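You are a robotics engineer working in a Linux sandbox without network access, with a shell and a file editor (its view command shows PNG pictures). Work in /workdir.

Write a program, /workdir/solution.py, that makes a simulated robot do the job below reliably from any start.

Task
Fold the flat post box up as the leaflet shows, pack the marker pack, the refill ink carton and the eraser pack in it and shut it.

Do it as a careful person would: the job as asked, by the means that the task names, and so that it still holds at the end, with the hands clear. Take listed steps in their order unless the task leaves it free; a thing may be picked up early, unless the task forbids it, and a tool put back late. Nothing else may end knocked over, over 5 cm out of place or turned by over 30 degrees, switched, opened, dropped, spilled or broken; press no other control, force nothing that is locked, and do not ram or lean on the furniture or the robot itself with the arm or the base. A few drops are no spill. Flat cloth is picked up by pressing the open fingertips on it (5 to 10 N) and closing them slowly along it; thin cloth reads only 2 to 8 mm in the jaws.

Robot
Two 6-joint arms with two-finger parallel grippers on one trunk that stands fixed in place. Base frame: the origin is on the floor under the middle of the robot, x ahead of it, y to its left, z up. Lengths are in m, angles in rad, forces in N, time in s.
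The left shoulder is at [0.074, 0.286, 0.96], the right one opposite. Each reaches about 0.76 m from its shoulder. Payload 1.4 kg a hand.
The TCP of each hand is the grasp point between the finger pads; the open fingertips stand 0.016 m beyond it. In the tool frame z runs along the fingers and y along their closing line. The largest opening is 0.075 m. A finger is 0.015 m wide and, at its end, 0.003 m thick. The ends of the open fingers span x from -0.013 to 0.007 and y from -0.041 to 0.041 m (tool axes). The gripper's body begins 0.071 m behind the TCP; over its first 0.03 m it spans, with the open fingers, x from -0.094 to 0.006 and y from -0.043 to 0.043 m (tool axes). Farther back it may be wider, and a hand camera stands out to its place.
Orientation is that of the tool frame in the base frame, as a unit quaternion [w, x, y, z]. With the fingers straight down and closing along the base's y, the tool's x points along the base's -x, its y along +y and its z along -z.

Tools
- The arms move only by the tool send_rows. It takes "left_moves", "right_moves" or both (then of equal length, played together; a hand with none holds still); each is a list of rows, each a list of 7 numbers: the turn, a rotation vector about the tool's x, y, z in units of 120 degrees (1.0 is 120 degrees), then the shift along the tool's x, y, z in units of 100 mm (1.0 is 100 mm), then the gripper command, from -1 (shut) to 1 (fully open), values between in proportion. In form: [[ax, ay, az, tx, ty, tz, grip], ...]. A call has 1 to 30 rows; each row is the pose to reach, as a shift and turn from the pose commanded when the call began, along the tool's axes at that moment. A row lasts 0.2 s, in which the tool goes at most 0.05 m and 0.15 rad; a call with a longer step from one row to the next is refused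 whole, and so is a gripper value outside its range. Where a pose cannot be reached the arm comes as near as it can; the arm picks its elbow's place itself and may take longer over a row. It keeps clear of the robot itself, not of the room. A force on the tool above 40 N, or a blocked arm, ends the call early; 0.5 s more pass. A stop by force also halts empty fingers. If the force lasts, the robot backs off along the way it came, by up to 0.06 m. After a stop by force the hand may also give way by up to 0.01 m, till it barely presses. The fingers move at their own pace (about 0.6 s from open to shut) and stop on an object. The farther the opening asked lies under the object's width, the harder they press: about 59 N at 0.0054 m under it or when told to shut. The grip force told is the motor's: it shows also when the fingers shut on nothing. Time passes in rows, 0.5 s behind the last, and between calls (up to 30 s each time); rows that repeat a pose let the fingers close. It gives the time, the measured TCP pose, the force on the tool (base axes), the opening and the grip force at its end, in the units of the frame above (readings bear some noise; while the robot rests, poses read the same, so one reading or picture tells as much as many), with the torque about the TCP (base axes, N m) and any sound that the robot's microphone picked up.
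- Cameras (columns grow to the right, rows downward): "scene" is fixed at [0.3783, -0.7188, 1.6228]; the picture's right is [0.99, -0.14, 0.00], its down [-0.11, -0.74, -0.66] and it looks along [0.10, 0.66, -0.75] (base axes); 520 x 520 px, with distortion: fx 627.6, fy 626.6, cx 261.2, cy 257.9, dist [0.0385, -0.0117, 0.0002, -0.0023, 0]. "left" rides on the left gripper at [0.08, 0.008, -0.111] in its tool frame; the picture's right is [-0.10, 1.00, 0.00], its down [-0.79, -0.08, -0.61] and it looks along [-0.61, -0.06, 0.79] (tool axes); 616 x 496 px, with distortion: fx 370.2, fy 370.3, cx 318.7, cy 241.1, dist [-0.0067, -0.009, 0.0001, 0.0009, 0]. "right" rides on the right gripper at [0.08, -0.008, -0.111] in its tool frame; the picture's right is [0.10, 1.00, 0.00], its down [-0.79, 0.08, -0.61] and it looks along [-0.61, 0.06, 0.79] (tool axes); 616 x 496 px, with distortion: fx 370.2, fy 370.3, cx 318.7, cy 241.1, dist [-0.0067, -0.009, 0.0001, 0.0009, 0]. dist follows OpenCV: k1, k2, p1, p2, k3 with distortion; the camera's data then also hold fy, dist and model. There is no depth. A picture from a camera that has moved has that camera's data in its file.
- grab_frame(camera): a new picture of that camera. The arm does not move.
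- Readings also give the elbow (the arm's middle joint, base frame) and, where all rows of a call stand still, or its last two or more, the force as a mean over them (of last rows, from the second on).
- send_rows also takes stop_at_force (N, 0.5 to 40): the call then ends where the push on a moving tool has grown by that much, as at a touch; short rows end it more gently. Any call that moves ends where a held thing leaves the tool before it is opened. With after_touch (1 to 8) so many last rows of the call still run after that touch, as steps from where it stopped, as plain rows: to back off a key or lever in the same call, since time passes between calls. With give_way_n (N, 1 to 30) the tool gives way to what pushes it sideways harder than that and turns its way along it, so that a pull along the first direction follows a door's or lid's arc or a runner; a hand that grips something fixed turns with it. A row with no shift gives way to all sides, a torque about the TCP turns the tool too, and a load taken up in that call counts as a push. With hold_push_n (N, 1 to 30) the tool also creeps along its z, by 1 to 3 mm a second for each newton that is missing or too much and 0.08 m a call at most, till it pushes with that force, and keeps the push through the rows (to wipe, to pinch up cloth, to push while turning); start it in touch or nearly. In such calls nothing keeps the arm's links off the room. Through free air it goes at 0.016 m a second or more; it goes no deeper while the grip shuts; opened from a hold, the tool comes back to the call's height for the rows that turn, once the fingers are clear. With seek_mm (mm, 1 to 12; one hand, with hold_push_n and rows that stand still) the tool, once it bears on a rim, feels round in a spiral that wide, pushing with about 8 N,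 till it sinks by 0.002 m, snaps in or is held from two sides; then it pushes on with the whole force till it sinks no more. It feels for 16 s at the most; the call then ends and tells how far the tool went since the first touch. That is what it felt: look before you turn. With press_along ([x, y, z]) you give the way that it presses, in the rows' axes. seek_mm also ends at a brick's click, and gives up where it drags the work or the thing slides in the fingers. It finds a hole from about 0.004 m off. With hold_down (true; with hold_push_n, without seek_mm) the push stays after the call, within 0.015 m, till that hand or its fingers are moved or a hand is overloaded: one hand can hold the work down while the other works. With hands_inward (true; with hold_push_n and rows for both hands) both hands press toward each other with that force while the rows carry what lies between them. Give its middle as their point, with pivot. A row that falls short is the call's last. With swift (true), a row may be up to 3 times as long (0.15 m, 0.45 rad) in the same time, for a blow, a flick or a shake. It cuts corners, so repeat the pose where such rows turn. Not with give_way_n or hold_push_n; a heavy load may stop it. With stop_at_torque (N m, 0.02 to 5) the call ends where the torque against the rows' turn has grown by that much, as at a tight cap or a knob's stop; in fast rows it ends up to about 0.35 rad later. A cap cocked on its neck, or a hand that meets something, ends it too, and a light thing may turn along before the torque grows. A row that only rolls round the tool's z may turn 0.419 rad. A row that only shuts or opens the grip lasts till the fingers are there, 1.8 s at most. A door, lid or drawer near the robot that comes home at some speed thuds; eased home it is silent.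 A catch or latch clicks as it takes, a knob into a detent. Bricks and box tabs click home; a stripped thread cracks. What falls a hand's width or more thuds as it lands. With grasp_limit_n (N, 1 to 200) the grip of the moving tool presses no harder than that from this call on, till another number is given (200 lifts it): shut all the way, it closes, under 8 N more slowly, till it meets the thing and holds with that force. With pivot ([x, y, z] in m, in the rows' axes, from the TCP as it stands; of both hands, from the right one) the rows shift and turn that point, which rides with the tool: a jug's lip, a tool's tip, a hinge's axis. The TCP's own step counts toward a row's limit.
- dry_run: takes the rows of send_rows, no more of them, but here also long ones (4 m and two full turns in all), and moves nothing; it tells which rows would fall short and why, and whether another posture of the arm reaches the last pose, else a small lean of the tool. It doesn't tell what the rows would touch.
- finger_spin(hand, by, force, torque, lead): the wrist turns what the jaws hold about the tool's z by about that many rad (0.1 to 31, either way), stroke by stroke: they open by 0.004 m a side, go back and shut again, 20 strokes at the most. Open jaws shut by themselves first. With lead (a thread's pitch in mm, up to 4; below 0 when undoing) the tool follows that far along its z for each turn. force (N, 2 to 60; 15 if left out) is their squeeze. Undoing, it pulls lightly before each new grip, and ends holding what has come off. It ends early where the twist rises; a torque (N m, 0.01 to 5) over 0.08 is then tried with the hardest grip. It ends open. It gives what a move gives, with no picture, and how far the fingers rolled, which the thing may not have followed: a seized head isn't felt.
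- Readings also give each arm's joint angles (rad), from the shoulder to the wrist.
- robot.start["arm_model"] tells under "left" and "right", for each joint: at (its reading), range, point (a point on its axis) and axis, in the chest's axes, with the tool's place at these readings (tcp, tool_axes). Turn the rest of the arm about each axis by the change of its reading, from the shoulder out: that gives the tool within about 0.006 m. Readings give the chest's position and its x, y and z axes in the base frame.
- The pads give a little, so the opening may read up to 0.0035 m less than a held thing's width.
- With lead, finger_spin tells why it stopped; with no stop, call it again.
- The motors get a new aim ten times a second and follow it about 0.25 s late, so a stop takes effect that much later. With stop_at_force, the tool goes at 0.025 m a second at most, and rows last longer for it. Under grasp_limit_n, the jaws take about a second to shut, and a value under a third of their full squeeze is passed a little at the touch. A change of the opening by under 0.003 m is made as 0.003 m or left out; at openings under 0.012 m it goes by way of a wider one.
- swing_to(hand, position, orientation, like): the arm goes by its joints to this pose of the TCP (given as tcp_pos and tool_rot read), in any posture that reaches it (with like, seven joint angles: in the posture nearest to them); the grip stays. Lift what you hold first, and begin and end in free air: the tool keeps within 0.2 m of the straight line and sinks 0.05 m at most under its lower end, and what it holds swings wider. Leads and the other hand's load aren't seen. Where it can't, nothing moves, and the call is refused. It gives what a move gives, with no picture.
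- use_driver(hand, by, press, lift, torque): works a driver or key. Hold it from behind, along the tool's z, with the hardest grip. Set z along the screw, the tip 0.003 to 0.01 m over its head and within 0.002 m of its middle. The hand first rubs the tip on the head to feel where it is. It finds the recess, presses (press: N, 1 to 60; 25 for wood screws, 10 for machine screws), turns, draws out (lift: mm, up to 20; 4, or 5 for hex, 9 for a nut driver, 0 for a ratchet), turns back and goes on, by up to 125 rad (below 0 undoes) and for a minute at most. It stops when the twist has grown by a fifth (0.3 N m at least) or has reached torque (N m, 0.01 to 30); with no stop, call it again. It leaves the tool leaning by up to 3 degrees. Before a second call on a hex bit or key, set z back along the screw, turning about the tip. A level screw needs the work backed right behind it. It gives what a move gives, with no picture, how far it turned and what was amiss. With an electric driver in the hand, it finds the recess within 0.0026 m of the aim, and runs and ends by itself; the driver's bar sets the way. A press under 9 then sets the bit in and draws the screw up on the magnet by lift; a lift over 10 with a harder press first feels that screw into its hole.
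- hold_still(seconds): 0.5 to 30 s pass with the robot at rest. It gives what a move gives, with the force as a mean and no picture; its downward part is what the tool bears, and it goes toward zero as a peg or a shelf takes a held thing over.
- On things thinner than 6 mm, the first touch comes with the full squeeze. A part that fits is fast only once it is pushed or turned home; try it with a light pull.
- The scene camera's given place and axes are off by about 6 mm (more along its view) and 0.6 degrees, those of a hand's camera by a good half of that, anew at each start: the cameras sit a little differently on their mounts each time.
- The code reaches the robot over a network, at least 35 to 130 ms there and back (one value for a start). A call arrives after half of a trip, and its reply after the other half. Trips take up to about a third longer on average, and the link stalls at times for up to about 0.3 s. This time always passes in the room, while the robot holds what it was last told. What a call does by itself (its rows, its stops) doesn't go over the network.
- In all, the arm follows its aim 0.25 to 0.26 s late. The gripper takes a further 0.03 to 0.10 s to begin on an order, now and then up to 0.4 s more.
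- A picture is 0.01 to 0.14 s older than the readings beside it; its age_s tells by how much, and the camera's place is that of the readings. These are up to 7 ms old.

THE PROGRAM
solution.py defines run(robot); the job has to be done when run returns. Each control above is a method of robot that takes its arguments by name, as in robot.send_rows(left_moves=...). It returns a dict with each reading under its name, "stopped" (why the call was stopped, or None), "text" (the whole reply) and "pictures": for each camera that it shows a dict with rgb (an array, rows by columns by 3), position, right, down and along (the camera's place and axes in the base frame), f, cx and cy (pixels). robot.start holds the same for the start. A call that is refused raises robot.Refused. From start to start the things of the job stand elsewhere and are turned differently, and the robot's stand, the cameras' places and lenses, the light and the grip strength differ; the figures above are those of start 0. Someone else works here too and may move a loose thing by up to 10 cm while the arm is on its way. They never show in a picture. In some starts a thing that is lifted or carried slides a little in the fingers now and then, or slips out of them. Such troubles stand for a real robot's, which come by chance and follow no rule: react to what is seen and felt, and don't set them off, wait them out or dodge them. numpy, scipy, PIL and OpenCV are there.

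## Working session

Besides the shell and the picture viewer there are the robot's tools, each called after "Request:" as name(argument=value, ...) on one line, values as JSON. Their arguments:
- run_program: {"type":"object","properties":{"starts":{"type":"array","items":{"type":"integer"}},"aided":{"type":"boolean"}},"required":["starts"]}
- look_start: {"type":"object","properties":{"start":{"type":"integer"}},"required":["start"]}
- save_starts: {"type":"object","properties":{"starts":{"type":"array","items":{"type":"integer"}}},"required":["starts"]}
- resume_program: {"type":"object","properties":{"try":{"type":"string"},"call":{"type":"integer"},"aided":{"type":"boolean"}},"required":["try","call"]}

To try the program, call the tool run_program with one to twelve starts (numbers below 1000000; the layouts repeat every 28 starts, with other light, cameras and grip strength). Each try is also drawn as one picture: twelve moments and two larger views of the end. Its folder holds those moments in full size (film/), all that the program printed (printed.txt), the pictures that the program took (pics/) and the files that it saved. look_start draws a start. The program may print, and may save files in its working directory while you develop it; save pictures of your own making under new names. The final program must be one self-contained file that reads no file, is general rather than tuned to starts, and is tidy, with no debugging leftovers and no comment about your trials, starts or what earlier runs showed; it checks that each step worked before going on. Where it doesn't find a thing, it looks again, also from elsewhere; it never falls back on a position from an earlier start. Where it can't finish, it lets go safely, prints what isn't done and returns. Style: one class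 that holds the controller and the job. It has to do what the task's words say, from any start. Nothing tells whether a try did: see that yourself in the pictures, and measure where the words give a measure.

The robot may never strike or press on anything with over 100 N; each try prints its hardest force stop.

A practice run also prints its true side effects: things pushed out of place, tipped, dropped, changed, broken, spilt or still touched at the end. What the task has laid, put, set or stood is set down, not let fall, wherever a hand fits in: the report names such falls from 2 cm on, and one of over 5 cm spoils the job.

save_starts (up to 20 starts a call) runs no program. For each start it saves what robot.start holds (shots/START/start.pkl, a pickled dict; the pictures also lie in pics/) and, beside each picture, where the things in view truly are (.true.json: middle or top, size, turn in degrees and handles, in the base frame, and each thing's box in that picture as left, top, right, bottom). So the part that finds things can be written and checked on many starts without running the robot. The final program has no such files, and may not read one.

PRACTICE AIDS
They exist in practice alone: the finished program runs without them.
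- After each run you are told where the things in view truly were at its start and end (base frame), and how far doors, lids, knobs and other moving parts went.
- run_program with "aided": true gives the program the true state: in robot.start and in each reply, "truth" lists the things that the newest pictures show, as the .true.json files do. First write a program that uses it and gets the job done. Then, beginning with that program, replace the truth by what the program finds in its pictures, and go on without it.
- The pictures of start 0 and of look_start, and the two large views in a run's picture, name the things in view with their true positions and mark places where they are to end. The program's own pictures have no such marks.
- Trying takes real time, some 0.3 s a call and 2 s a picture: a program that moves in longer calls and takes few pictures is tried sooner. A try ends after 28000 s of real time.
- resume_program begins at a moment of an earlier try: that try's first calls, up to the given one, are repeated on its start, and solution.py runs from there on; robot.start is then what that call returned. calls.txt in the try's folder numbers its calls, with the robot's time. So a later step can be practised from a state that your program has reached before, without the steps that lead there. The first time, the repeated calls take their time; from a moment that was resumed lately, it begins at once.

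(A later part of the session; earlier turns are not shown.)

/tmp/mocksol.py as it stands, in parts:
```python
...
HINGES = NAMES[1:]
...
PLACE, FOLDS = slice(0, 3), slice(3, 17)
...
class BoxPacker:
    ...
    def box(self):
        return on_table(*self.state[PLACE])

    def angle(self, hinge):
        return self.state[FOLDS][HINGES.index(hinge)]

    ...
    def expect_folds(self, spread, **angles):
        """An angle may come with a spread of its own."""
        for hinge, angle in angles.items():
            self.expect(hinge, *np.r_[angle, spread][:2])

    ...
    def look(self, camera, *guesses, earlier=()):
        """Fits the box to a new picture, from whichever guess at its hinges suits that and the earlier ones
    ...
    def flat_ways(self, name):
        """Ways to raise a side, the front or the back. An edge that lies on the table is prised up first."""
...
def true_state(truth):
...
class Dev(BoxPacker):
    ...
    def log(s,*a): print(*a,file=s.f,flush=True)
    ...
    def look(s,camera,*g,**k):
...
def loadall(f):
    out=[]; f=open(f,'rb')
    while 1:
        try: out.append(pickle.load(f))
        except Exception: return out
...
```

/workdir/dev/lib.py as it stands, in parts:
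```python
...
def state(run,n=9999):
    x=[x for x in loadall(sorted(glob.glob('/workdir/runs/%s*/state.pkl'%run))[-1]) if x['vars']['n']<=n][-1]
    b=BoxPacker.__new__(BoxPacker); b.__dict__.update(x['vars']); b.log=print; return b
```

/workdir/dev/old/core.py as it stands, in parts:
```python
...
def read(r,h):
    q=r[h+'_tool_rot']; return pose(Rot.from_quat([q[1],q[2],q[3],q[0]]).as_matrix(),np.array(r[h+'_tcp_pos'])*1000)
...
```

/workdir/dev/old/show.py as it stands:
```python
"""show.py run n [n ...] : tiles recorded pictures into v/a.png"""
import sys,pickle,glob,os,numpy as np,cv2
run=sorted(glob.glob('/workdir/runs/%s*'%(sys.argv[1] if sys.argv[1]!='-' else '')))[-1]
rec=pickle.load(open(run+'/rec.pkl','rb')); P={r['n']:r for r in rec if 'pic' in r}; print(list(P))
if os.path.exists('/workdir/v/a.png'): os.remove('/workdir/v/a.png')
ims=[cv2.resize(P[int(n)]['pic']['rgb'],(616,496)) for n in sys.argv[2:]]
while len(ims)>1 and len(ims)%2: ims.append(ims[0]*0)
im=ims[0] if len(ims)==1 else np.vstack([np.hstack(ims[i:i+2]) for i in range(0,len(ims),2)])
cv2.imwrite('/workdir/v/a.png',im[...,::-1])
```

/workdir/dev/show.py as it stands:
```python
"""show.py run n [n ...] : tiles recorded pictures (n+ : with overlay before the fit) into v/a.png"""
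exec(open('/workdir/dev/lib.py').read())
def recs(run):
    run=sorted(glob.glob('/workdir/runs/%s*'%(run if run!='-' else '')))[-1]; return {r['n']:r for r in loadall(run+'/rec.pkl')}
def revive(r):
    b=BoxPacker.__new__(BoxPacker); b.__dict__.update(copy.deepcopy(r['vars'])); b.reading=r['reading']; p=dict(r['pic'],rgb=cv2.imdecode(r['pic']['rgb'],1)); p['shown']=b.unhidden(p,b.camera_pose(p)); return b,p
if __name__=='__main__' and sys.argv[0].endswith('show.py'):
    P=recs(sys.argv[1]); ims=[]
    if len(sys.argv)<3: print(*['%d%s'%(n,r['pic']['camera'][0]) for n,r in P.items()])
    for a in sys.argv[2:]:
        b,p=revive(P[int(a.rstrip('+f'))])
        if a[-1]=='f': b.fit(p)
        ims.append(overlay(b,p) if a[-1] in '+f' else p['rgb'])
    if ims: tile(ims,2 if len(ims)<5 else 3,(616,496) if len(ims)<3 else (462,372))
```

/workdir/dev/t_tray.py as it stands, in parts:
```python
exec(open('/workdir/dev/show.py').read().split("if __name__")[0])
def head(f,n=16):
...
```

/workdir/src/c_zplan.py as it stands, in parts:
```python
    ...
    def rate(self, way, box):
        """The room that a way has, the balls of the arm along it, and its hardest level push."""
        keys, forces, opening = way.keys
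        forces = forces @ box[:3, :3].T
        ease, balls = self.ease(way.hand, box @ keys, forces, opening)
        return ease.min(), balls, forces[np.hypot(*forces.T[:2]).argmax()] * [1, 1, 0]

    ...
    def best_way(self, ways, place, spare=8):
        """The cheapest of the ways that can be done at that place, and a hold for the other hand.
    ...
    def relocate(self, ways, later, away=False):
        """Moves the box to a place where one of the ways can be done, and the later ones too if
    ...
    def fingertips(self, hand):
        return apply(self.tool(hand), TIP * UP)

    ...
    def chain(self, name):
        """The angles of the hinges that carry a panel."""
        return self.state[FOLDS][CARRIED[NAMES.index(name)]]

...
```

View /workdir/v/a.png

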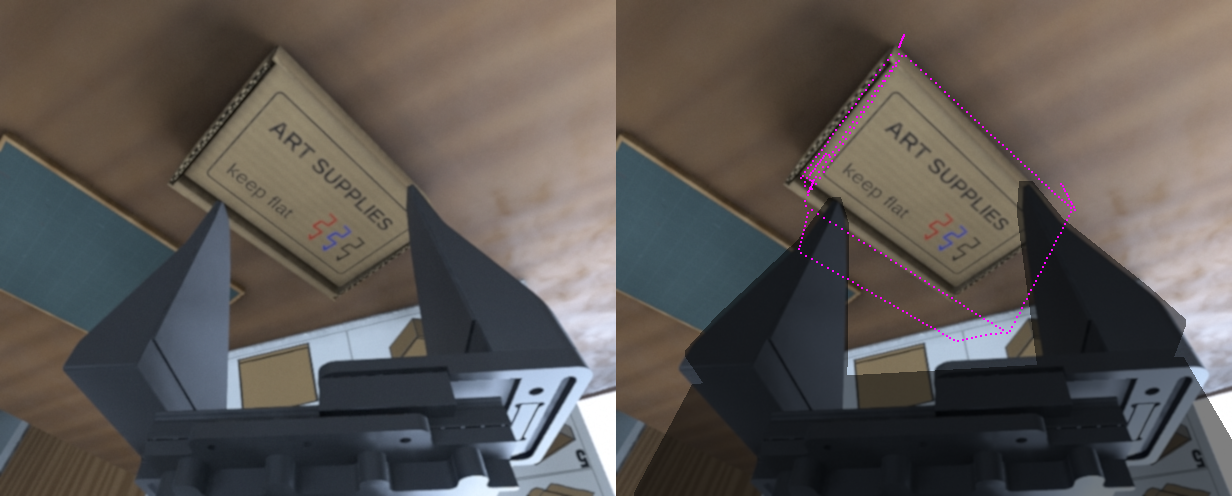

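```bash
cd /workdir; for r in runs/10[4-9]_*; do echo -n "$(basename $r) "; grep -E "^[0-9]+ (catch|tuck|home) " $r/log.txt | sed -E 's/ +/ /g; s/\[ /[/g; s/F \[[^]]*\] //; s/\[[0-9]{3}\.[^]]*\]//; s/([0-9])\.[0-9]/\1/g; s/^[0-9]+ //' | tr '\n' '|' | cut -c1-420; echo; done
```

```text
104_start19 catch r [-23 1 106] w55/0N  back=86 lid=68 flap=55|tuck r [-23 -0 68] w56/6N  top=85 inner=94 lid=74 flap=87|tuck r [-20 2 60] w55/1N  lid=84 flap=96|home r [-43 -3 49] w65/0N  |

104_start22 
104_start23 catch r [-34 23 105] w55/0N  lid=59 flap=69|tuck r [-30 25 61] w55/1N  back=86 rbe=89 lbe=89 lid=80 flap=93|home r [-67 25 48] w66/0N  lid=95 flap=84|

104_start25 catch r [-24 39 106] w55/0N  back=89 lid=63 flap=63|tuck r [-18 40 64. ] w55/2N  lbe=89 back=86 lw=91 lid=84 flap=96|home r [-46 45 47] w66/0N  lid=96 flap=84|

104_start26 catch r [-38 -15. 104] w55/0N  lid=62 flap=66|tuck r [-28 -9. 56] w56/1N  back=87 lid=88 lbe=89 flap=99 lw=94|home r [-53 -10 50] w65/0N  lid=96 flap=84|

104_start27 catch r [-24 -17 104] w54/0N  lid=68 flap=66|tuck r [-25 -14 55] w55/2N  back=87 lid=85 rw=92 flap=100|home r [-66 -11 45] w66/0N  lid=96 flap=84|

105_start28 catch r [-21. -3 106] w55/0N  lid=66|tuck r [-16 -1 64] w55/1N  back=87 lid=90 flap=15|tuck r [10 1 65] w55/0N  back=90 lid=87 flap=17|tuck r [11 3 65] w55/0N  flap=15|catch r [-4 -7 105] w55/0N  back=84 lid=71|tuck r [23 -1 65] w55/0N  back=87 lid=90 flap=15|tuck r [24 -2 65] w55/0N  |tuck r [24 -3 65] w55/0N  |catch r [-14 -3 104] w55/1N  back=85 lid=73|tuck r [16 -1 65] w55/0N  back=87 lid=90 flap=15|tuck r [16 1 

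105_start29 catch r [-14 55 106] w55/0N  back=88 flap=62 lid=64|tuck r [-8 57 57] w55/2N  lbe=89 back=86 flap=103 lid=83|home r [-48 51 63. ] w66/0N  |catch r [-13 56. 99. ] w55/0N  |tuck r [27 65 74] w55/0N  lid=83|tuck r [28 74. 73] w55/0N  |tuck r [28 74 74] w55/0N  |

105_start30 catch r [-20 -4 104] w55/0N  lid=68 lbe=89 flap=62|tuck r [-20 -0 51] w55/1N  back=87 lid=88 flap=100|home r [-61 -1 46. ] w66/0N  lid=96 flap=84|

105_start31 catch r [-14 1 108] w54/1N  lbe=90 rbe=90 lid=68 flap=61|tuck r [-16 2 53. ] w55/2N  back=87 lid=87 flap=98 rw=94|home r [-56 4 46] w66/0N  lid=96 flap=84|

105_start32 
105_start33 catch r [-26 17 103] w55/0N  lid=62 flap=62|tuck r [-20 20 60] w55/2N  back=86 lbe=89 lid=84 flap=93|home r [-63 14 46] w66/0N  lid=96 flap=84|

105_start34 catch r [-13 -0 106] w55/0N  back=87 lid=67|tuck r [-22 -0 63. ] w55/0N  lw=92 lid=89 flap=26|home r [-55 -3 52] w66/0N  lid=88 flap=11|catch r [-10. -3 107] w55/0N  back=84 lid=71|tuck r [13 -1. 63] w55/0N  back=88 lid=89 flap=9|home r [-44 -2 52] w66/0N  lid=90 flap=7|catch r [-9 -2 106] w55/0N  back=84 lid=71|tuck r [16 -0 63] w55/0N  back=88 lid=90 flap=10|home r [-48 -4 52] w66/0N  lid=91 flap=6|

105_start50 catch r [-21 -10. 105] w55/0N  back=86 flap=66 lid=66|tuck r [-17 -8 58] w55/1N  lbe=89 flap=94 lid=84 rw=92 rbe=89|home r [-41 -10 48] w66/0N  flap=84 lid=96|

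106_start35 catch r [-30 25 104] w55/0N  lid=61 flap=69|tuck r [-21 28 56] w55/1N  back=87 lbe=89 lid=86 flap=97|home r [-44 29 49] w66/0N  lid=96 flap=84|

106_start36 catch r [-38 66. 99] w55/0N  lid=62 flap=67|tuck r [-23 78 57. ] w55/1N  back=87 lid=86 lw=92 flap=91|home r [-45 81 49] w66/0N  |

106_start37 catch r [-32 12 102] w55/0N  lid=60 flap=67|tuck r [-29. 15 65] w56/3N  back=85 lid=75 flap=84|tuck r [-25 14 56] w55/1N  lid=83 flap=93|home r [-71 15 46] w66/0N  lid=96 flap=84|

106_start38 catch r [-31 -2 103] w55/0N  lid=60 flap=64|tuck r [-20 0 52] w55/1N  back=87 lid=87 lw=94 flap=99|home r [-65 -1 46] w65/0N  lid=96 flap=84|

106_start39 catch r [-27 58 101] w55/0N  lid=64 flap=63|tuck r [-17 62 58] w55/2N  back=87 lbe=89 lid=85 flap=96|home r [-46 59 46] w66/0N  lid=96 flap=84|

106_start40 catch r [-30 27 102] w55/1N  lid=66 flap=60|tuck r [-24 29 53] w55/1N  back=87 lbe=89 lid=88 flap=101|home r [-64 28 46] w65/0N  lid=96 flap=84|

106_start41 catch r [-30 10 102] w55/0N  lid=61 flap=65|tuck r [-23. 11 55] w55/1N  back=87 rbe=90 lbe=89 lid=85 lw=92 flap=96|home r [-62 11 46. ] w66/0N  lid=96 flap=84|

106_start60 catch r [-35 -38 105] w55/0N  back=89 lid=64 flap=61|tuck r [-31 -39 55] w55/2N  back=87 lid=88 flap=98 rw=92 rbe=89|home r [-54 -37 48] w66/1N  |

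107_start42 catch r [-31 2 103] w55/0N  lid=60 flap=66|tuck r [-24 5 58] w55/1N  back=86 lbe=89 lid=83 flap=93|home r [-66 2 46] w66/0N  lid=96 flap=84|

107_start43 catch r [-34 -1 100] w55/0N  lid=60 flap=70|tuck r [-17 3 59] w55/2N  back=86 lid=82 lbe=89 flap=111 lw=92|home r [-48 -0 48] w66/0N  lid=96 flap=84|

107_start44 catch r [-30 9 97] w55/0N  back=87 lid=70 flap=58|tuck r [-23 5 57] w56/2N  lbe=89 lid=83 flap=102|home r [-51 13. 47] w66/0N  lid=96 flap=84|

107_start45 catch r [-24 16 106] w55/0N  flap=57|tuck r [19 14 65] w55/4N  back=82 lid=45 flap=90 rbe=89|tuck r [42 5 65] w55/2N  back=58 lid=60 flap=85|tuck r [50 1 64] w55/1N  back=52 lid=58 flap=92|catch r [-25 8 105] w56/0N  flap=58|tuck r [20 5 60] w55/4N  back=82 lid=44 flap=77|home r [36 5 55] w66/6N  back=57 lid=62 flap=69|catch r [-26 18 104] w55/0N  |tuck r [20 17. 60] w55/5N  back=81 lid=45 flap=86|home r [40 19 55] w

107_start46 catch r [-30 23 101] w55/0N  back=88 lid=64 flap=66|tuck r [-21 25. 58] w55/2N  back=87 lbe=89 rw=92 lid=85 flap=98|home r [-48 24 48] w66/0N  lid=96 flap=84|

107_start47 catch r [-30 -3 103] w55/0N  lid=61 flap=62|tuck r [-27 -3 69] w55/4N  back=85 lbe=89 lid=75 flap=81|tuck r [-22 -2 62] w55/1N  lid=81 flap=93|home r [-70 -2 48] w66/0N  |

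107_start48 catch r [-35 2. 102] w55/0N  flap=63 lid=61|tuck r [-25 5 56] w55/1N  lbe=89 back=86 flap=94 lid=84|home r [-49 2 47] w66/0N  |

107_start49 catch r [-32 20 102] w55/0N  lid=66 flap=60|tuck r [-30 21. 70] w56/5N  back=85 lbe=89 lid=75 flap=82|tuck r [-25 21 56] w55/2N  back=87 lw=94 lid=86 flap=99|home r [-52. 15 49] w66/0N  lid=96 flap=84|

108_start45 catch r [-24 17 106] w55/0N  flap=58|tuck r [20 15 66] w54/4N  back=82 lid=45 flap=92 rbe=89|catch r [-40 26 100] w55/0N  lid=60 flap=60|tuck r [-22 31 57] w55/1N  lbe=89 back=87 lid=85 flap=95|home r [-45 31 47] w66/0N  lid=96 flap=84|

109_start51 
109_start52 catch r [-34 9 101] w55/0N  lid=58 flap=69|tuck r [-21 15 54] w56/2N  back=87 lid=85 flap=96|home r [-69 13 45] w66/0N  lid=96 flap=84|

109_start53 catch r [-32 -3 105] w55/0N  lid=59 flap=66|tuck r [-21 -0 55] w55/2N  back=86 lid=84 flap=103|home r [-65 -4. 45] w66/0N  lid=96 flap=84|

109_start54 catch r [-45 16 100] w55/0N  lid=60 flap=68|tuck r [-29 21 54] w56/3N  back=87 lid=85 lw=92 flap=101|home r [-59 19 48] w66/0N  lid=96 flap=84|

109_start55 catch r [-28 19 104] w55/0N  back=88 lid=63 flap=70|tuck r [-26. 15 68] w56/6N  back=85 lid=75 flap=85|tuck r [-22 19 56] w56/1N  back=87 lw=91 lid=86 flap=96|home r [-49 12 46] w66/0N  lid=96 flap=84|catch r [-29 17 95] w55/0N  |tuck r [-0 30 60] w55/0N  |catch r [-30 18 93] w54/0N  |tuck r [1 32. 59] w54/0N  |catch r [-32 20 94] w56/0N  |tuck r [-0 33 59] w56/0N  |catch r [-31 21 93] w55/0N  |tuck r [0 33 59] w55/0

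109_start56 catch r [-29 0 103] w55/0N  back=88 lid=67 flap=56|tuck r [-28 -4 69] w57/8N  back=85 lid=75 flap=84|tuck r [-3 0 63] w55/3N  lid=71 flap=131|catch r [-41 -0 98] w55/0N  flap=68|tuck r [4 -10. 72] w54/0N  back=69 flap=111|catch r [-38 17 101] w55/0N  |tuck r [-10. 15 59. ] w54/2N  lid=76 flap=127|catch r [-35 -15 103] w55/0N  flap=64|tuck r [11 -18 66] w54/4N  back=74 flap=101|

109_start57 catch r [-24 8 105] w55/0N  lid=60 flap=73|tuck r [-19 10. 57] w55/2N  back=87 lid=85 flap=97|home r [-61 8 46] w66/0N  lid=96 flap=84|

109_start58 catch r [-39 -1 100] w55/0N  lid=60 flap=62|tuck r [-26 4 53] w56/1N  back=87 lid=86 flap=98|home r [-71 5 45] w66/0N  |

109_start59 catch r [-23 -5 104] w55/0N  lid=58 flap=73|tuck r [-4. -1 58] w55/2N  back=86 lbe=89 lid=81 flap=116|home r [-37 -1 47] w66/0N  |

109_start61 catch r [-41 28 99] w55/0N  flap=62|tuck r [30 30 65] w55/6N  back=73 flap=96|catch r [-27 21 103. ] w55/0N  lid=59 flap=70|tuck r [-5 27 59] w55/2N  back=86 lid=80 lbe=89 flap=119|home r [-40 29 47] w66/0N  |

109_start62 catch r [-37 -11. 102] w55/0N  lid=59 flap=59|tuck r [-19 -8 54] w55/1N  back=87 rbe=90 lbe=89 lid=85 flap=96|home r [-62 -8. 45] w66/0N  lid=96 flap=84|

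109_start78 catch r [-26 -6 105] w56/1N  flap=67 lid=60|tuck r [-14 -4 57] w56/3N  lbe=89 back=87 flap=104 lid=85 rw=94|home r [-57 -3 47] w66/0N  flap=84 lid=96|
```

```bash
cd /workdir; sed -n '/^5[23][0-9] /,/^545/p' runs/109_start56/log.txt | cut -c1-200 | head -30; cat > /tmp/t56.py <<'E'
exec(open('/workdir/dev/lib.py').read())
b=state('109_start56',538); b.n=538
print(b.state[PLACE],dict(zip(HINGES,b.state[FOLDS].round())),b.hold,b.packed,b.limp)
ways=b.flat_ways('back')
print(len(ways))
for w in ways: print(w.hand,w.keys[0][1][:3,2],round(b.rate(w,b.box)[0]),end=' | ')
print(b.best_way(ways,b.state[PLACE],0)[0] is not None)
b.carry=lambda *a:print('carry',a[1][-1])
t=time.time()
try: print(b.relocate(ways,()))
except RuntimeError as e: print(e)
print(time.time()-t)
E
python /tmp/t56.py; python dev/lg.py 108:45 | tail -12 | cut -c1-700
```

```text
521 tuck r [-28.8  -4.3  69.1] F [-6  4 21] w57/8N [439.  37. 105.] back=85 lid=75 flap=84
530 tuck r [-3.1  0.4 63.8] F [ 0 -2  3] w55/3N [436.  34. 103.] lid=71 flap=131
532 REFIND
536 look s 0.63  [ 4. 13. -0.] back=89 lid=86 flap=80? lw=92 rw=92
538 look r 0.77  [ 7. -3. -0.] back=48(50) lid=45(42) flap=73(75) lw=97(99) rw=92(92)
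way lid left [-0.6 -0.  -0.8] [-55.5   0. ] [ 0.6 -0.3 -0.7]
540 look r 0.72  [ 7. -4. -0.] 
544 look l 0.83  [ 6. -4. -0.] 
545 == shut
[476.1 -67.3 107.5] {'front': np.float64(89.0), 'top': np.float64(83.0), 'inner': np.float64(98.0), 'back': np.float64(48.0), 'lid': np.float64(45.0), 'flap': np.float64(73.0), 'left side': np.float64(90.0), 'left front ear': np.float64(90.0), 'left back ear': np.float64(91.0), 'left wing': np.float64(97.0), 'right side': np.float64(90.0), 'right front ear': np.float64(90.0), 'right back ear': np.float64(87.0), 'right wing': np.float64(92.0)} None {'marker pack', 'eraser pack', 'refill ink carton'} {'right wing', 'back', 'left wing'}
36
left [ 0.6 -0.1 -0.8] -358 | right [ 0.6 -0.1 -0.8] -144 | left [ 0.5 -0.4 -0.7] -305 | right [ 0.5 -0.4 -0.7] -26 | left [ 0.4 -0.6 -0.6] -237 | right [ 0.4 -0.6 -0.6] 24 | left [ 0.6  0.1 -0.8] -330 | right [ 0.6  0.1 -0.8] -328 | left [ 0.5  0.4 -0.7] -380 | right [ 0.5  0.4 -0.7] -317 | left [ 0.4  0.6 -0.6] -417 | right [ 0.4  0.6 -0.6] -362 | left [ 0.6 -0.1 -0.8] -328 | right [ 0.6 -0.1 -0.8] -88 | left [ 0.5 -0.4 -0.7] -280 | right [ 0.5 -0.4 -0.7] 23 | left [ 0.4 -0.6 -0.6] -220 | right [ 0.4 -0.6 -0.6] 28 | left [ 0.6  0.1 -0.8] -302 | right [ 0.6  0.1 -0.8] -324 | left [ 0.5  0.4 -0.7] -347 | right [ 0.5  0.4 -0.7] -310 | left [ 0.4  0.6 -0.6] -380 | right [ 0.4  0.6 -0.6] -319 | left [ 0.6 -0.1 -0.8] -300 | right [ 0.6 -0.1 -0.8] -34 | left [ 0.5 -0.4 -0.7] -259 | right [ 0.5 -0.4 -0.7] 28 | left [ 0.4 -0.6 -0.6] -207 | right [ 0.4 -0.6 -0.6] 15 | left [ 0.6  0.1 -0.8] -277 | right [ 0.6  0.1 -0.8] -349 | left [ 0.5  0.4 -0.7] -317 | right [ 0.5  0.4 -0.7] -301 | left [ 0.4  0.6 -0.6] -345 | right [ 0.4  0.6 -0.6] -313 | False
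found no place where the arms reach the back
5.915112495422363

### 108_start45 resumed 107_start45 501 501 REFIND
lid l @513 |half l [32 11 80] w0/45N r [-58 -37 47] w8/0N lbe=91 back=91 lid=41 rw=82 |slide l [29 10 82] w0/44N lbe=97 box slid [360.2 149.8 95.8] <530 r 0.57 [-9 -2 -2] rbe=87(94) rw=88(81)> |tuck r [20 15 66] w54/4N back=82 lid=45 flap=92 rbe=89 552 REFIND <556 s 0.55 [-11 34 -5] lid=52(22) flap=6?(57) lw=89(95)> <558 l 0.53 [-7 -1 -1] flap=52(60)> c <560 l 0.62 [-9 -9 -3] back=49(41) lid=24(35)>
back l @573
left wing l @589 |bend l w74/0N back=0 lid=3 flap=57 |press l w20/0N lw=172 lid=0 c
right wing l @624 |bend l w74/0N lw=99 lid=4 rw=86 |press l w20/0N lid=0 rw=172
lid l @648 |half l [31 11 75] w0/38N r [-55 5 48] w8/0N back=90 lid=50 rw=96 rbe=90 |slide l [15 11 81] w0/38N lid=56 box slid [388.5 135.6 97.7] <666 r 0.56 [-12 -12 -1] lid=45(56)> |tuck r [-22 31 57] w55/1N lbe=89 back=87 lid=85 flap=95 |home r [-45 31 47] w66/0N lid=96 flap=84 698 REFIND <702 l 0.80 [-8 -5 -1] flap=64(84)>
The box is folded, packed and shut.
```

```bash
cd /workdir; cat > dev/t_catch.py <<'E'
exec(open('/workdir/dev/show.py').read().split("if __name__")[0])
import re
CASES=[]
for run in sorted(glob.glob('/workdir/runs/10[5-9]_*')):
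    L=open(run+'/log.txt').read().split('\n'); R=None
    for i,l in enumerate(L):
        if l.startswith('box slid'):
            m=[x for x in L[i:i+4] if re.match(r'\d+ look',x)]
            s=int(L[i-1].split()[0]) if re.match(r'\d+ slid',L[i-1]) else None
            if not m or s is None: continue
            n=int(m[0].split()[0]); R=R or {r['n']:r for r in loadall(run+'/rec.pkl')}
            if n in R and s in R:
                prev=[k for k in R if k<s and R[k]['pic']['camera']!='scene']
                CASES.append((run[14:],n,R[n],R[s],R[max(prev)],[x for x in L[i:i+12] if ' tuck ' in x][:1]))
pickle.dump(CASES,open('/tmp/catch.pkl','wb')); print(len(CASES))
E
python dev/t_catch.py; cat > /tmp/c2.py <<'E'
exec(open('/workdir/dev/show.py').read().split("if __name__")[0])
for run,n,r,rs,rp,tk in pickle.load(open('/tmp/catch.pkl','rb')):
    b,p=revive(r); tp,ta=true_state(r['truth']); bs,_=revive(rs); tps,tas=true_state(rs['truth'])
    if tp is None or tps is None: continue
    Rb=b.box[:2,:2]; tp0=rp['vars']['tp']
    off=(bs.state[:2]-tp0[:2])@Rb   # common offset before the lid came over
    pri=(b.state[:2]-tp[:2])@Rb
    f0=b.angle('flap')
    b.grab=lambda c:p
    m=b.look(p['camera'],{"lid": (56, 3)}, {"lid": (49, 6)})
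    post=(b.state[:2]-tp[:2])@Rb
    print(run,n,p['camera'][0],'m%.2f'%m,'off',off.round(),'prior',pri.round(),'post',post.round(),'true',[round(ta.get(k,-1)) for k in('back','lid','flap')],'est',b.chain('flap').round(),round(f0),'| slid-flap',round(tas.get('flap',-1)),'tip',bs.fingertips('left' if p['camera']=='right' else 'right').round(), 'tuck',tk and re.sub(r' +',' ',tk[0].split('[')[1].split(']')[0]))
E
sed -i '1a import re' /tmp/c2.py; python /tmp/c2.py
```

```text
45
106_start35 547 r m0.56 off [4. 9.] prior [ 4. 10.] post [ 1. 12.] true [90, 53, 56] est [88. 54. 52.] 51 | slid-flap 56 tip [23.  2. 78.] tuck -21.4 28.9 56.9
106_start36 564 r m0.61 off [-2. -0.] prior [-3.  0.] post [-10.  11.] true [90, 54, 55] est [91. 44. 51.] 56 | slid-flap 57 tip [28. 41. 76.] tuck -23.8 78.9 57. 
106_start37 494 r m0.53 off [ 4. 12.] prior [ 4. 13.] post [-4. 13.] true [91, 46, 57] est [90. 42. 56.] 56 | slid-flap 57 tip [30. -3. 78.] tuck -29. 15.6 65.9
106_start38 508 r m0.00 off [8. 2.] prior [35.  2.] post [35.  2.] true [70, 16, 57] est [89. 56. 58.] 58 | slid-flap -1 tip [46.  3. 66.] tuck []
106_start38 539 r m0.69 off [-0. -3.] prior [-0. -3.] post [-1. -2.] true [91, 56, 44] est [90. 56. 47.] 57 | slid-flap 57 tip [24.  2. 79.] tuck -20.6 0.8 52.5
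106_start39 511 r m0.62 off [2. 6.] prior [2. 7.] post [2. 5.] true [90, 55, 51] est [89. 56. 52.] 52 | slid-flap 56 tip [31. 44. 75.] tuck -17.6 62.3 58.6
106_start40 502 r m0.47 off [-4.  8.] prior [-4.  9.] post [-0. 16.] true [90, 54, 53] est [88. 57. 55.] 55 | slid-flap 56 tip [24.  3. 78.] tuck -24.8 29.6 53.1
106_start41 501 r m0.68 off [ 0. 12.] prior [ 1. 12.] post [-3.  6.] true [91, 55, 51] est [90. 55. 52.] 55 | slid-flap 56 tip [23.  3. 77.] tuck -23. 11.9 55.3
106_start60 515 r m0.47 off [-11.  -5.] prior [-11.  -4.] post [-6.  5.] true [91, 53, 45] est [87. 56. 55.] 55 | slid-flap 55 tip [ 28. -39.  79.] tuck -31.1 -39.7 55.3
107_start42 550 r m0.68 off [-6.  4.] prior [-7.  5.] post [-4.  6.] true [90, 57, 52] est [89. 57. 53.] 56 | slid-flap 56 tip [24.  2. 81.] tuck -24.1 5.2 58.5
107_start43 521 r m0.66 off [-6. -2.] prior [-1.  1.] post [-4.  2.] true [91, 54, 46] est [91. 53. 47.] 56 | slid-flap 56 tip [23.  3. 78.] tuck -17.6 3.1 59.1
107_start44 521 r m0.54 off [-8.  3.] prior [-3.  4.] post [ 1. 12.] true [90, 54, 48] est [88. 57. 54.] 54 | slid-flap 56 tip [27.  2. 76.] tuck -23.7 5.9 57.1
107_start45 527 r m0.74 off [-4. 11.] prior [-2. 11.] post [-2.  8.] true [91, 40, 57] est [91. 40. 58.] 57 | slid-flap 57 tip [35.  3. 81.] tuck 19.3 14.1 65.5
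107_start45 605 r m0.00 off [4. 9.] prior [5. 8.] post [5. 8.] true [-1, 41, 55] est [89. 56. 61.] 61 | slid-flap 55 tip [35. -1. 76.] tuck []
107_start45 649 r m0.71 off [-5.  7.] prior [-2.  9.] post [-2.  7.] true [90, 41, 57] est [92. 40. 64.] 63 | slid-flap 57 tip [42.  2. 74.] tuck 20.5 5.1 60.8
107_start45 732 r m0.65 off [-13.  18.] prior [-2. 18.] post [-3. 17.] true [91, 41, 57] est [91. 37. 54.] 54 | slid-flap 57 tip [46.  2. 69.] tuck 20.3 17. 60.8
107_start45 802 r m0.00 off [-2. 10.] prior [-2. 10.] post [-2. 10.] true [12, 33, 63] est [89. 56. 57.] 57 | slid-flap -1 tip [18.  4. 65.] tuck []
107_start45 833 r m0.67 off [-2. 11.] prior [ 2. 14.] post [-2. 11.] true [91, 42, 49] est [91. 40. 47.] 48 | slid-flap 49 tip [30. -0. 85.] tuck 17.2 2.8 62.2
107_start46 521 r m0.72 off [-1.  8.] prior [-1.  9.] post [-3. 10.] true [90, 56, 53] est [91. 54. 56.] 57 | slid-flap 56 tip [28.  2. 75.] tuck -21.8 25. 58.6
107_start47 532 r m0.86 off [-2.  6.] prior [-2.  6.] post [-0.  4.] true [90, 55, 56] est [89. 57. 58.] 56 | slid-flap 57 tip [26. -7. 82.] tuck -27.2 -3.5 69.6
107_start48 483 r m0.62 off [-8.  7.] prior [-8.  7.] post [-6.  6.] true [91, 55, 51] est [89. 56. 54.] 55 | slid-flap 56 tip [30.  2. 77.] tuck -25.8 5.5 56.9
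107_start49 561 r m0.47 off [-8.  0.] prior [-8.  1.] post [-1. 10.] true [90, 55, 49] est [87. 58. 56.] 56 | slid-flap 57 tip [28.  3. 79.] tuck -30.7 21. 70.7
108_start45 530 r m0.57 off [-3. 11.] prior [-2. 11.] post [-1.  9.] true [91, 41, 57] est [92. 38. 57.] 56 | slid-flap 57 tip [34.  1. 82.] tuck 20.6 15.6 66.2
108_start45 666 r m0.56 off [-5. 10.] prior [-5. 10.] post [-10.  13.] true [90, 56, 53] est [90. 45. 49.] 58 | slid-flap 57 tip [20.  2. 81.] tuck -22.2 31.4 57.5
109_start52 525 r m0.00 off [-3.  8.] prior [-3.  9.] post [-3.  9.] true [90, 56, 51] est [89. 56. 54.] 54 | slid-flap 56 tip [ 32. -40.  74.] tuck []
109_start53 549 r m0.67 off [-7. -1.] prior [-4.  1.] post [-5.  2.] true [90, 56, 44] est [90. 56. 50.] 54 | slid-flap 56 tip [29.  3. 77.] tuck -21.5 -0.5 55.4
109_start54 536 r m0.71 off [-8. -9.] prior [-10.  -8.] post [-15.   4.] true [90, 54, 57] est [91. 47. 47.] 53 | slid-flap 57 tip [22. -0. 81.] tuck -29.1 21.5 54.9
109_start55 545 r m0.53 off [5. 3.] prior [4. 3.] post [0. 6.] true [90, 49, 56] est [91. 48. 54.] 55 | slid-flap 56 tip [27.  2. 75.] tuck -26. 15.9 68.5
109_start56 499 r m0.49 off [-4. -4.] prior [-4. -2.] post [1. 5.] true [90, 56, 50] est [88. 57. 56.] 56 | slid-flap 56 tip [24.  2. 78.] tuck -28.8 -4.3 69.1
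109_start57 514 r m0.48 off [9. 7.] prior [9. 8.] post [ 6. 13.] true [90, 47, 57] est [90. 48. 53.] 53 | slid-flap 57 tip [30. -0. 75.] tuck -19.8 10. 57.2
109_start58 531 r m0.65 off [-4. -9.] prior [-5. -9.] post [-11.  -3.] true [90, 54, 56] est [90. 45. 58.] 52 | slid-flap 56 tip [20.  1. 82.] tuck -26.2 4.1 53.7
109_start59 459 r m0.68 off [ 3. -4.] prior [ 4. -4.] post [ 4. -2.] true [91, 51, 48] est [87. 54. 50.] 55 | slid-flap 56 tip [34.  1. 76.] tuck -4. -1.6 58.7
109_start61 545 r m0.60 off [-1. 13.] prior [-1. 14.] post [-13.  16.] true [90, 58, 46] est [93. 40. 56.] 55 | slid-flap 56 tip [21.  2. 78.] tuck 30.3 30.2 65.9
109_start61 692 r m0.67 off [ 2. 11.] prior [ 3. 13.] post [ 1. 10.] true [90, 51, 51] est [88. 54. 55.] 60 | slid-flap 56 tip [32.  2. 76.] tuck -5.3 27.7 59.6
109_start62 495 r m0.50 off [ -5. -12.] prior [ -0. -13.] post [-10. -13.] true [91, 56, 47] est [85. 50. 56.] 56 | slid-flap 56 tip [32.  3. 75.] tuck -19.8 -8.5 54.4
109_start78 512 r m0.73 off [ 3. -2.] prior [ 3. -2.] post [ 1. -0.] true [91, 53, 51] est [89. 55. 52.] 57 | slid-flap 56 tip [29.  2. 75.] tuck -14.5 -4.8 57.3
```

```bash
cd /workdir; cat > /tmp/c3.py <<'E'
exec(open('/workdir/dev/show.py').read().split("if __name__")[0])
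import re
from multiprocessing import Pool
C=pickle.load(open('/tmp/catch.pkl','rb'))
def one(c):
    run,n,r,rs,rp,tk=c
    tp,ta=true_state(r['truth'])
    if tp is None: return None
    out=[]
    for var in 'ABCD':
        b,p=revive(r); bs,_=revive(rs); Rb=b.box[:2,:2]; f0=b.angle('flap'); b.grab=lambda c:p
        u,_,z=b.fingertips('left' if p['camera']=='right' else 'right')
        a=np.degrees(np.arctan2(61.6-u,z-51))
        if var=='A': m=b.look(p['camera'],{"lid": (56, 3)}, {"lid": (49, 6)})
        else:
            b.expect_folds(1,back=90.5)
            if var=='B': m=b.look(p['camera'],{"lid": (a, 3),'flap':(f0-4,5)})
            if var=='C': m=b.look(p['camera'],{"lid": (a, 3),'flap':(f0,2)},{"lid": (a, 3),'flap':(f0-8,3)})
            if var=='D': m=b.look(p['camera'],*[{"lid": (a+d, 2),'flap':(f0-k,3)} for d in (0,3,-5) for k in (1,8)])
        out.append((m,*(b.chain('flap')-[ta.get(k,np.nan) for k in('back','lid','flap')]),((b.state[:2]-tp[:2])@Rb)[0]))
    return run,n,a-ta['lid'],np.array(out)
with Pool(2) as P: R=[x for x in P.map(one,C) if x]
for run,n,a,o in R: print(run,n,'%3.0f'%a,' | '.join('%.2f %3.0f %3.0f %3.0f u%3.0f'%tuple(x) for x in o))
O=np.array([o for *_,o in R if o[0,0]>0]); print(np.sqrt(np.nanmean(O**2,0)).round(2).tolist())
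E
OMP_NUM_THREADS=1 OPENBLAS_NUM_THREADS=1 python /tmp/c3.py
```

```text
106_start35 547   1 0.56  -2   0  -5 u  1 | 0.50  -0  -0  -9 u  6 | 0.66   0  -0  -5 u  0 | 0.66  -0  -0  -5 u  0
106_start36 564  -2 0.61   0 -10  -4 u-10 | 0.53  -1  -4  -9 u -4 | 0.65   0  -1  -0 u -4 | 0.65   0  -1  -1 u -4
106_start37 494   4 0.53  -1  -4  -1 u -4 | 0.61  -1   1   1 u -4 | 0.83  -1   1  -0 u -4 | 0.83  -1   1  -0 u -4
106_start38 508  29 0.00  19  40   1 u 35 | 0.49  21  28  -6 u107 | 0.00  21  29   1 u 35 | 0.56  21  34  -3 u 10
106_start38 539  -2 0.69  -1   0   3 u -1 | 0.50  -0  -6   9 u -1 | 0.69   0  -1   3 u -1 | 0.69   0  -1   3 u -1
106_start39 511  -3 0.62  -1   1   1 u  2 | 0.49  -0  -1  -8 u  6 | 0.63   0  -0   1 u  3 | 0.63   1  -0   0 u  3
106_start40 502   0 0.47  -3   3   2 u -0 | 0.68   0   0   1 u -5 | 0.68   0   0   2 u -6 | 0.68   0   0   1 u -5
106_start41 501   1 0.68  -1   0   1 u -3 | 0.69  -0  -0  -0 u -2 | 0.67  -0  -0   3 u -3 | 0.68  -0  -0   2 u -3
106_start60 515  -3 0.47  -4   4  10 u -6 | 0.00  -0  -3   6 u-11 | 0.00  -0  -3  10 u-11 | 0.61  -0   0   1 u-10
107_start42 550  -5 0.68  -2   1   1 u -4 | 0.43  -0  -6   0 u -2 | 0.67   0  -1   3 u -3 | 0.68   1  -2   2 u -3
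107_start43 521   1 0.66   1  -2   1 u -4 | 0.53  -0   0   7 u  3 | 0.66  -0  -1   1 u -5 | 0.66   1  -2   1 u -4
107_start44 521   1 0.54  -2   3   6 u  1 | 0.54  -0   0   2 u  2 | 0.68   0  -0   5 u -6 | 0.68  -0   0   3 u -6
107_start45 527   1 0.74   0  -0   1 u -2 | 0.74   0  -0  -2 u -2 | 0.74   0  -0   0 u -2 | 0.74   0  -0  -0 u -2
107_start45 605   6 0.00 nan  15   6 u  5 | 0.00 nan   6   2 u  5 | 0.00 nan   6   6 u  5 | 0.58 nan  -1   5 u -1
107_start45 649  -0 0.71   1  -1   7 u -2 | 0.71   1  -1   3 u -2 | 0.71   1  -1   6 u -2 | 0.71   1  -1   5 u -2
107_start45 732  -2 0.65   1  -4  -3 u -3 | 0.66   0  -4  -7 u -3 | 0.66   0  -4 -11 u -3 | 0.68   0  -1  -5 u -3
107_start45 802  39 0.00  77  23  -6 u -2 | 0.50  79  48 -10 u -3 | 0.51  79  48  -6 u -3 | 0.49  79  46  -7 u -4
107_start45 833   2 0.67   1  -1  -2 u -2 | 0.46   1   2  -5 u  9 | 0.67   0  -1  -1 u -2 | 0.67   0  -1  -2 u -2
107_start46 521  -1 0.72   1  -1   3 u -3 | 0.55  -0  -2  -2 u  1 | 0.71   0  -1   4 u -4 | 0.71   0  -1   3 u -3
107_start47 532  -6 0.86  -2   2   2 u -0 | 0.86   0  -1   2 u  1 | 0.86   0  -1   1 u  2 | 0.86   1  -1   2 u  2
107_start48 483  -4 0.62  -2   2   3 u -6 | 0.42  -0  -5   1 u -4 | 0.62   0  -1   4 u -5 | 0.61   0  -1   3 u -5
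107_start49 561  -5 0.47  -3   2   7 u -1 | 0.00   0  -5   3 u -8 | 0.56   0  -2   6 u -8 | 0.58   1  -2   3 u -7
108_start45 530   1 0.57   2  -3   0 u -1 | 0.74   0  -0  -3 u -1 | 0.75   0  -0  -0 u -1 | 0.75   0  -0  -1 u -1
108_start45 666  -2 0.56  -0 -11  -4 u-10 | 0.47  -0  -1   1 u  4 | 0.69   0  -1   4 u -4 | 0.69   0  -1   4 u -3
109_start52 525  -4 0.00  -2   0   3 u -3 | 0.59  -0  -7   0 u -3 | 0.45  -0  -1  -5 u  5 | 0.62  -0  -1  -3 u -1
109_start53 549  -5 0.67  -1   1   6 u -5 | 0.40  -0  -6   6 u -4 | 0.66   0  -1   9 u -5 | 0.66   1  -1   7 u -4
109_start54 536  -1 0.71   0  -8 -10 u-15 | 0.69  -0  -6 -12 u-13 | 0.70  -0  -7  -5 u-16 | 0.70   0  -7 -12 u-14
109_start55 545   5 0.53   0  -2  -3 u  0 | 0.43  -0   3  -6 u  7 | 0.64  -0   0  -2 u -3 | 0.63  -1   1  -3 u -3
109_start56 499  -1 0.49  -3   2   6 u  1 | 0.50  -0  -0   2 u  3 | 0.61   0  -1  -2 u -4 | 0.60   0  -1   2 u -5
109_start57 514   6 0.48  -1   1  -4 u  6 | 0.47  -0   1  -8 u  8 | 0.46   0   6 -12 u  7 | 0.58   0  -1  -3 u  1
109_start58 531  -1 0.65  -0 -10   2 u-11 | 0.65  -0  -1  -4 u -4 | 0.65   0  -1  -4 u -4 | 0.65   0  -1  -4 u -4
109_start59 459  -3 0.68  -3   3   2 u  4 | 0.68   0  -1   1 u  6 | 0.67   0  -1   6 u  6 | 0.68   0  -1   4 u  6
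109_start61 545  -1 0.60   2 -18  11 u-13 | 0.62   0  -0   1 u  0 | 0.61   0  -0   6 u -1 | 0.62   0  -0   4 u -0
109_start61 692  -1 0.67  -3   2   4 u  1 | 0.67   0  -0   4 u  3 | 0.65   0  -1   8 u  1 | 0.67   0  -1   6 u  2
109_start62 495  -5 0.50  -5  -6   9 u-10 | 0.44  -0  -6   5 u  0 | 0.57   0  -0   7 u  0 | 0.61   0  -1  -0 u  1
109_start78 512   0 0.73  -2   2   2 u  1 | 0.72  -0   0   1 u  3 | 0.72  -0   0   4 u  2 | 0.72  -0   0   3 u  2
[[0.63, 1.98, 5.14, 4.82, 5.78], [0.57, 0.36, 2.99, 5.14, 5.18], [0.66, 0.32, 1.95, 5.29, 4.98], [0.68, 0.46, 1.59, 3.83, 4.55]]
```

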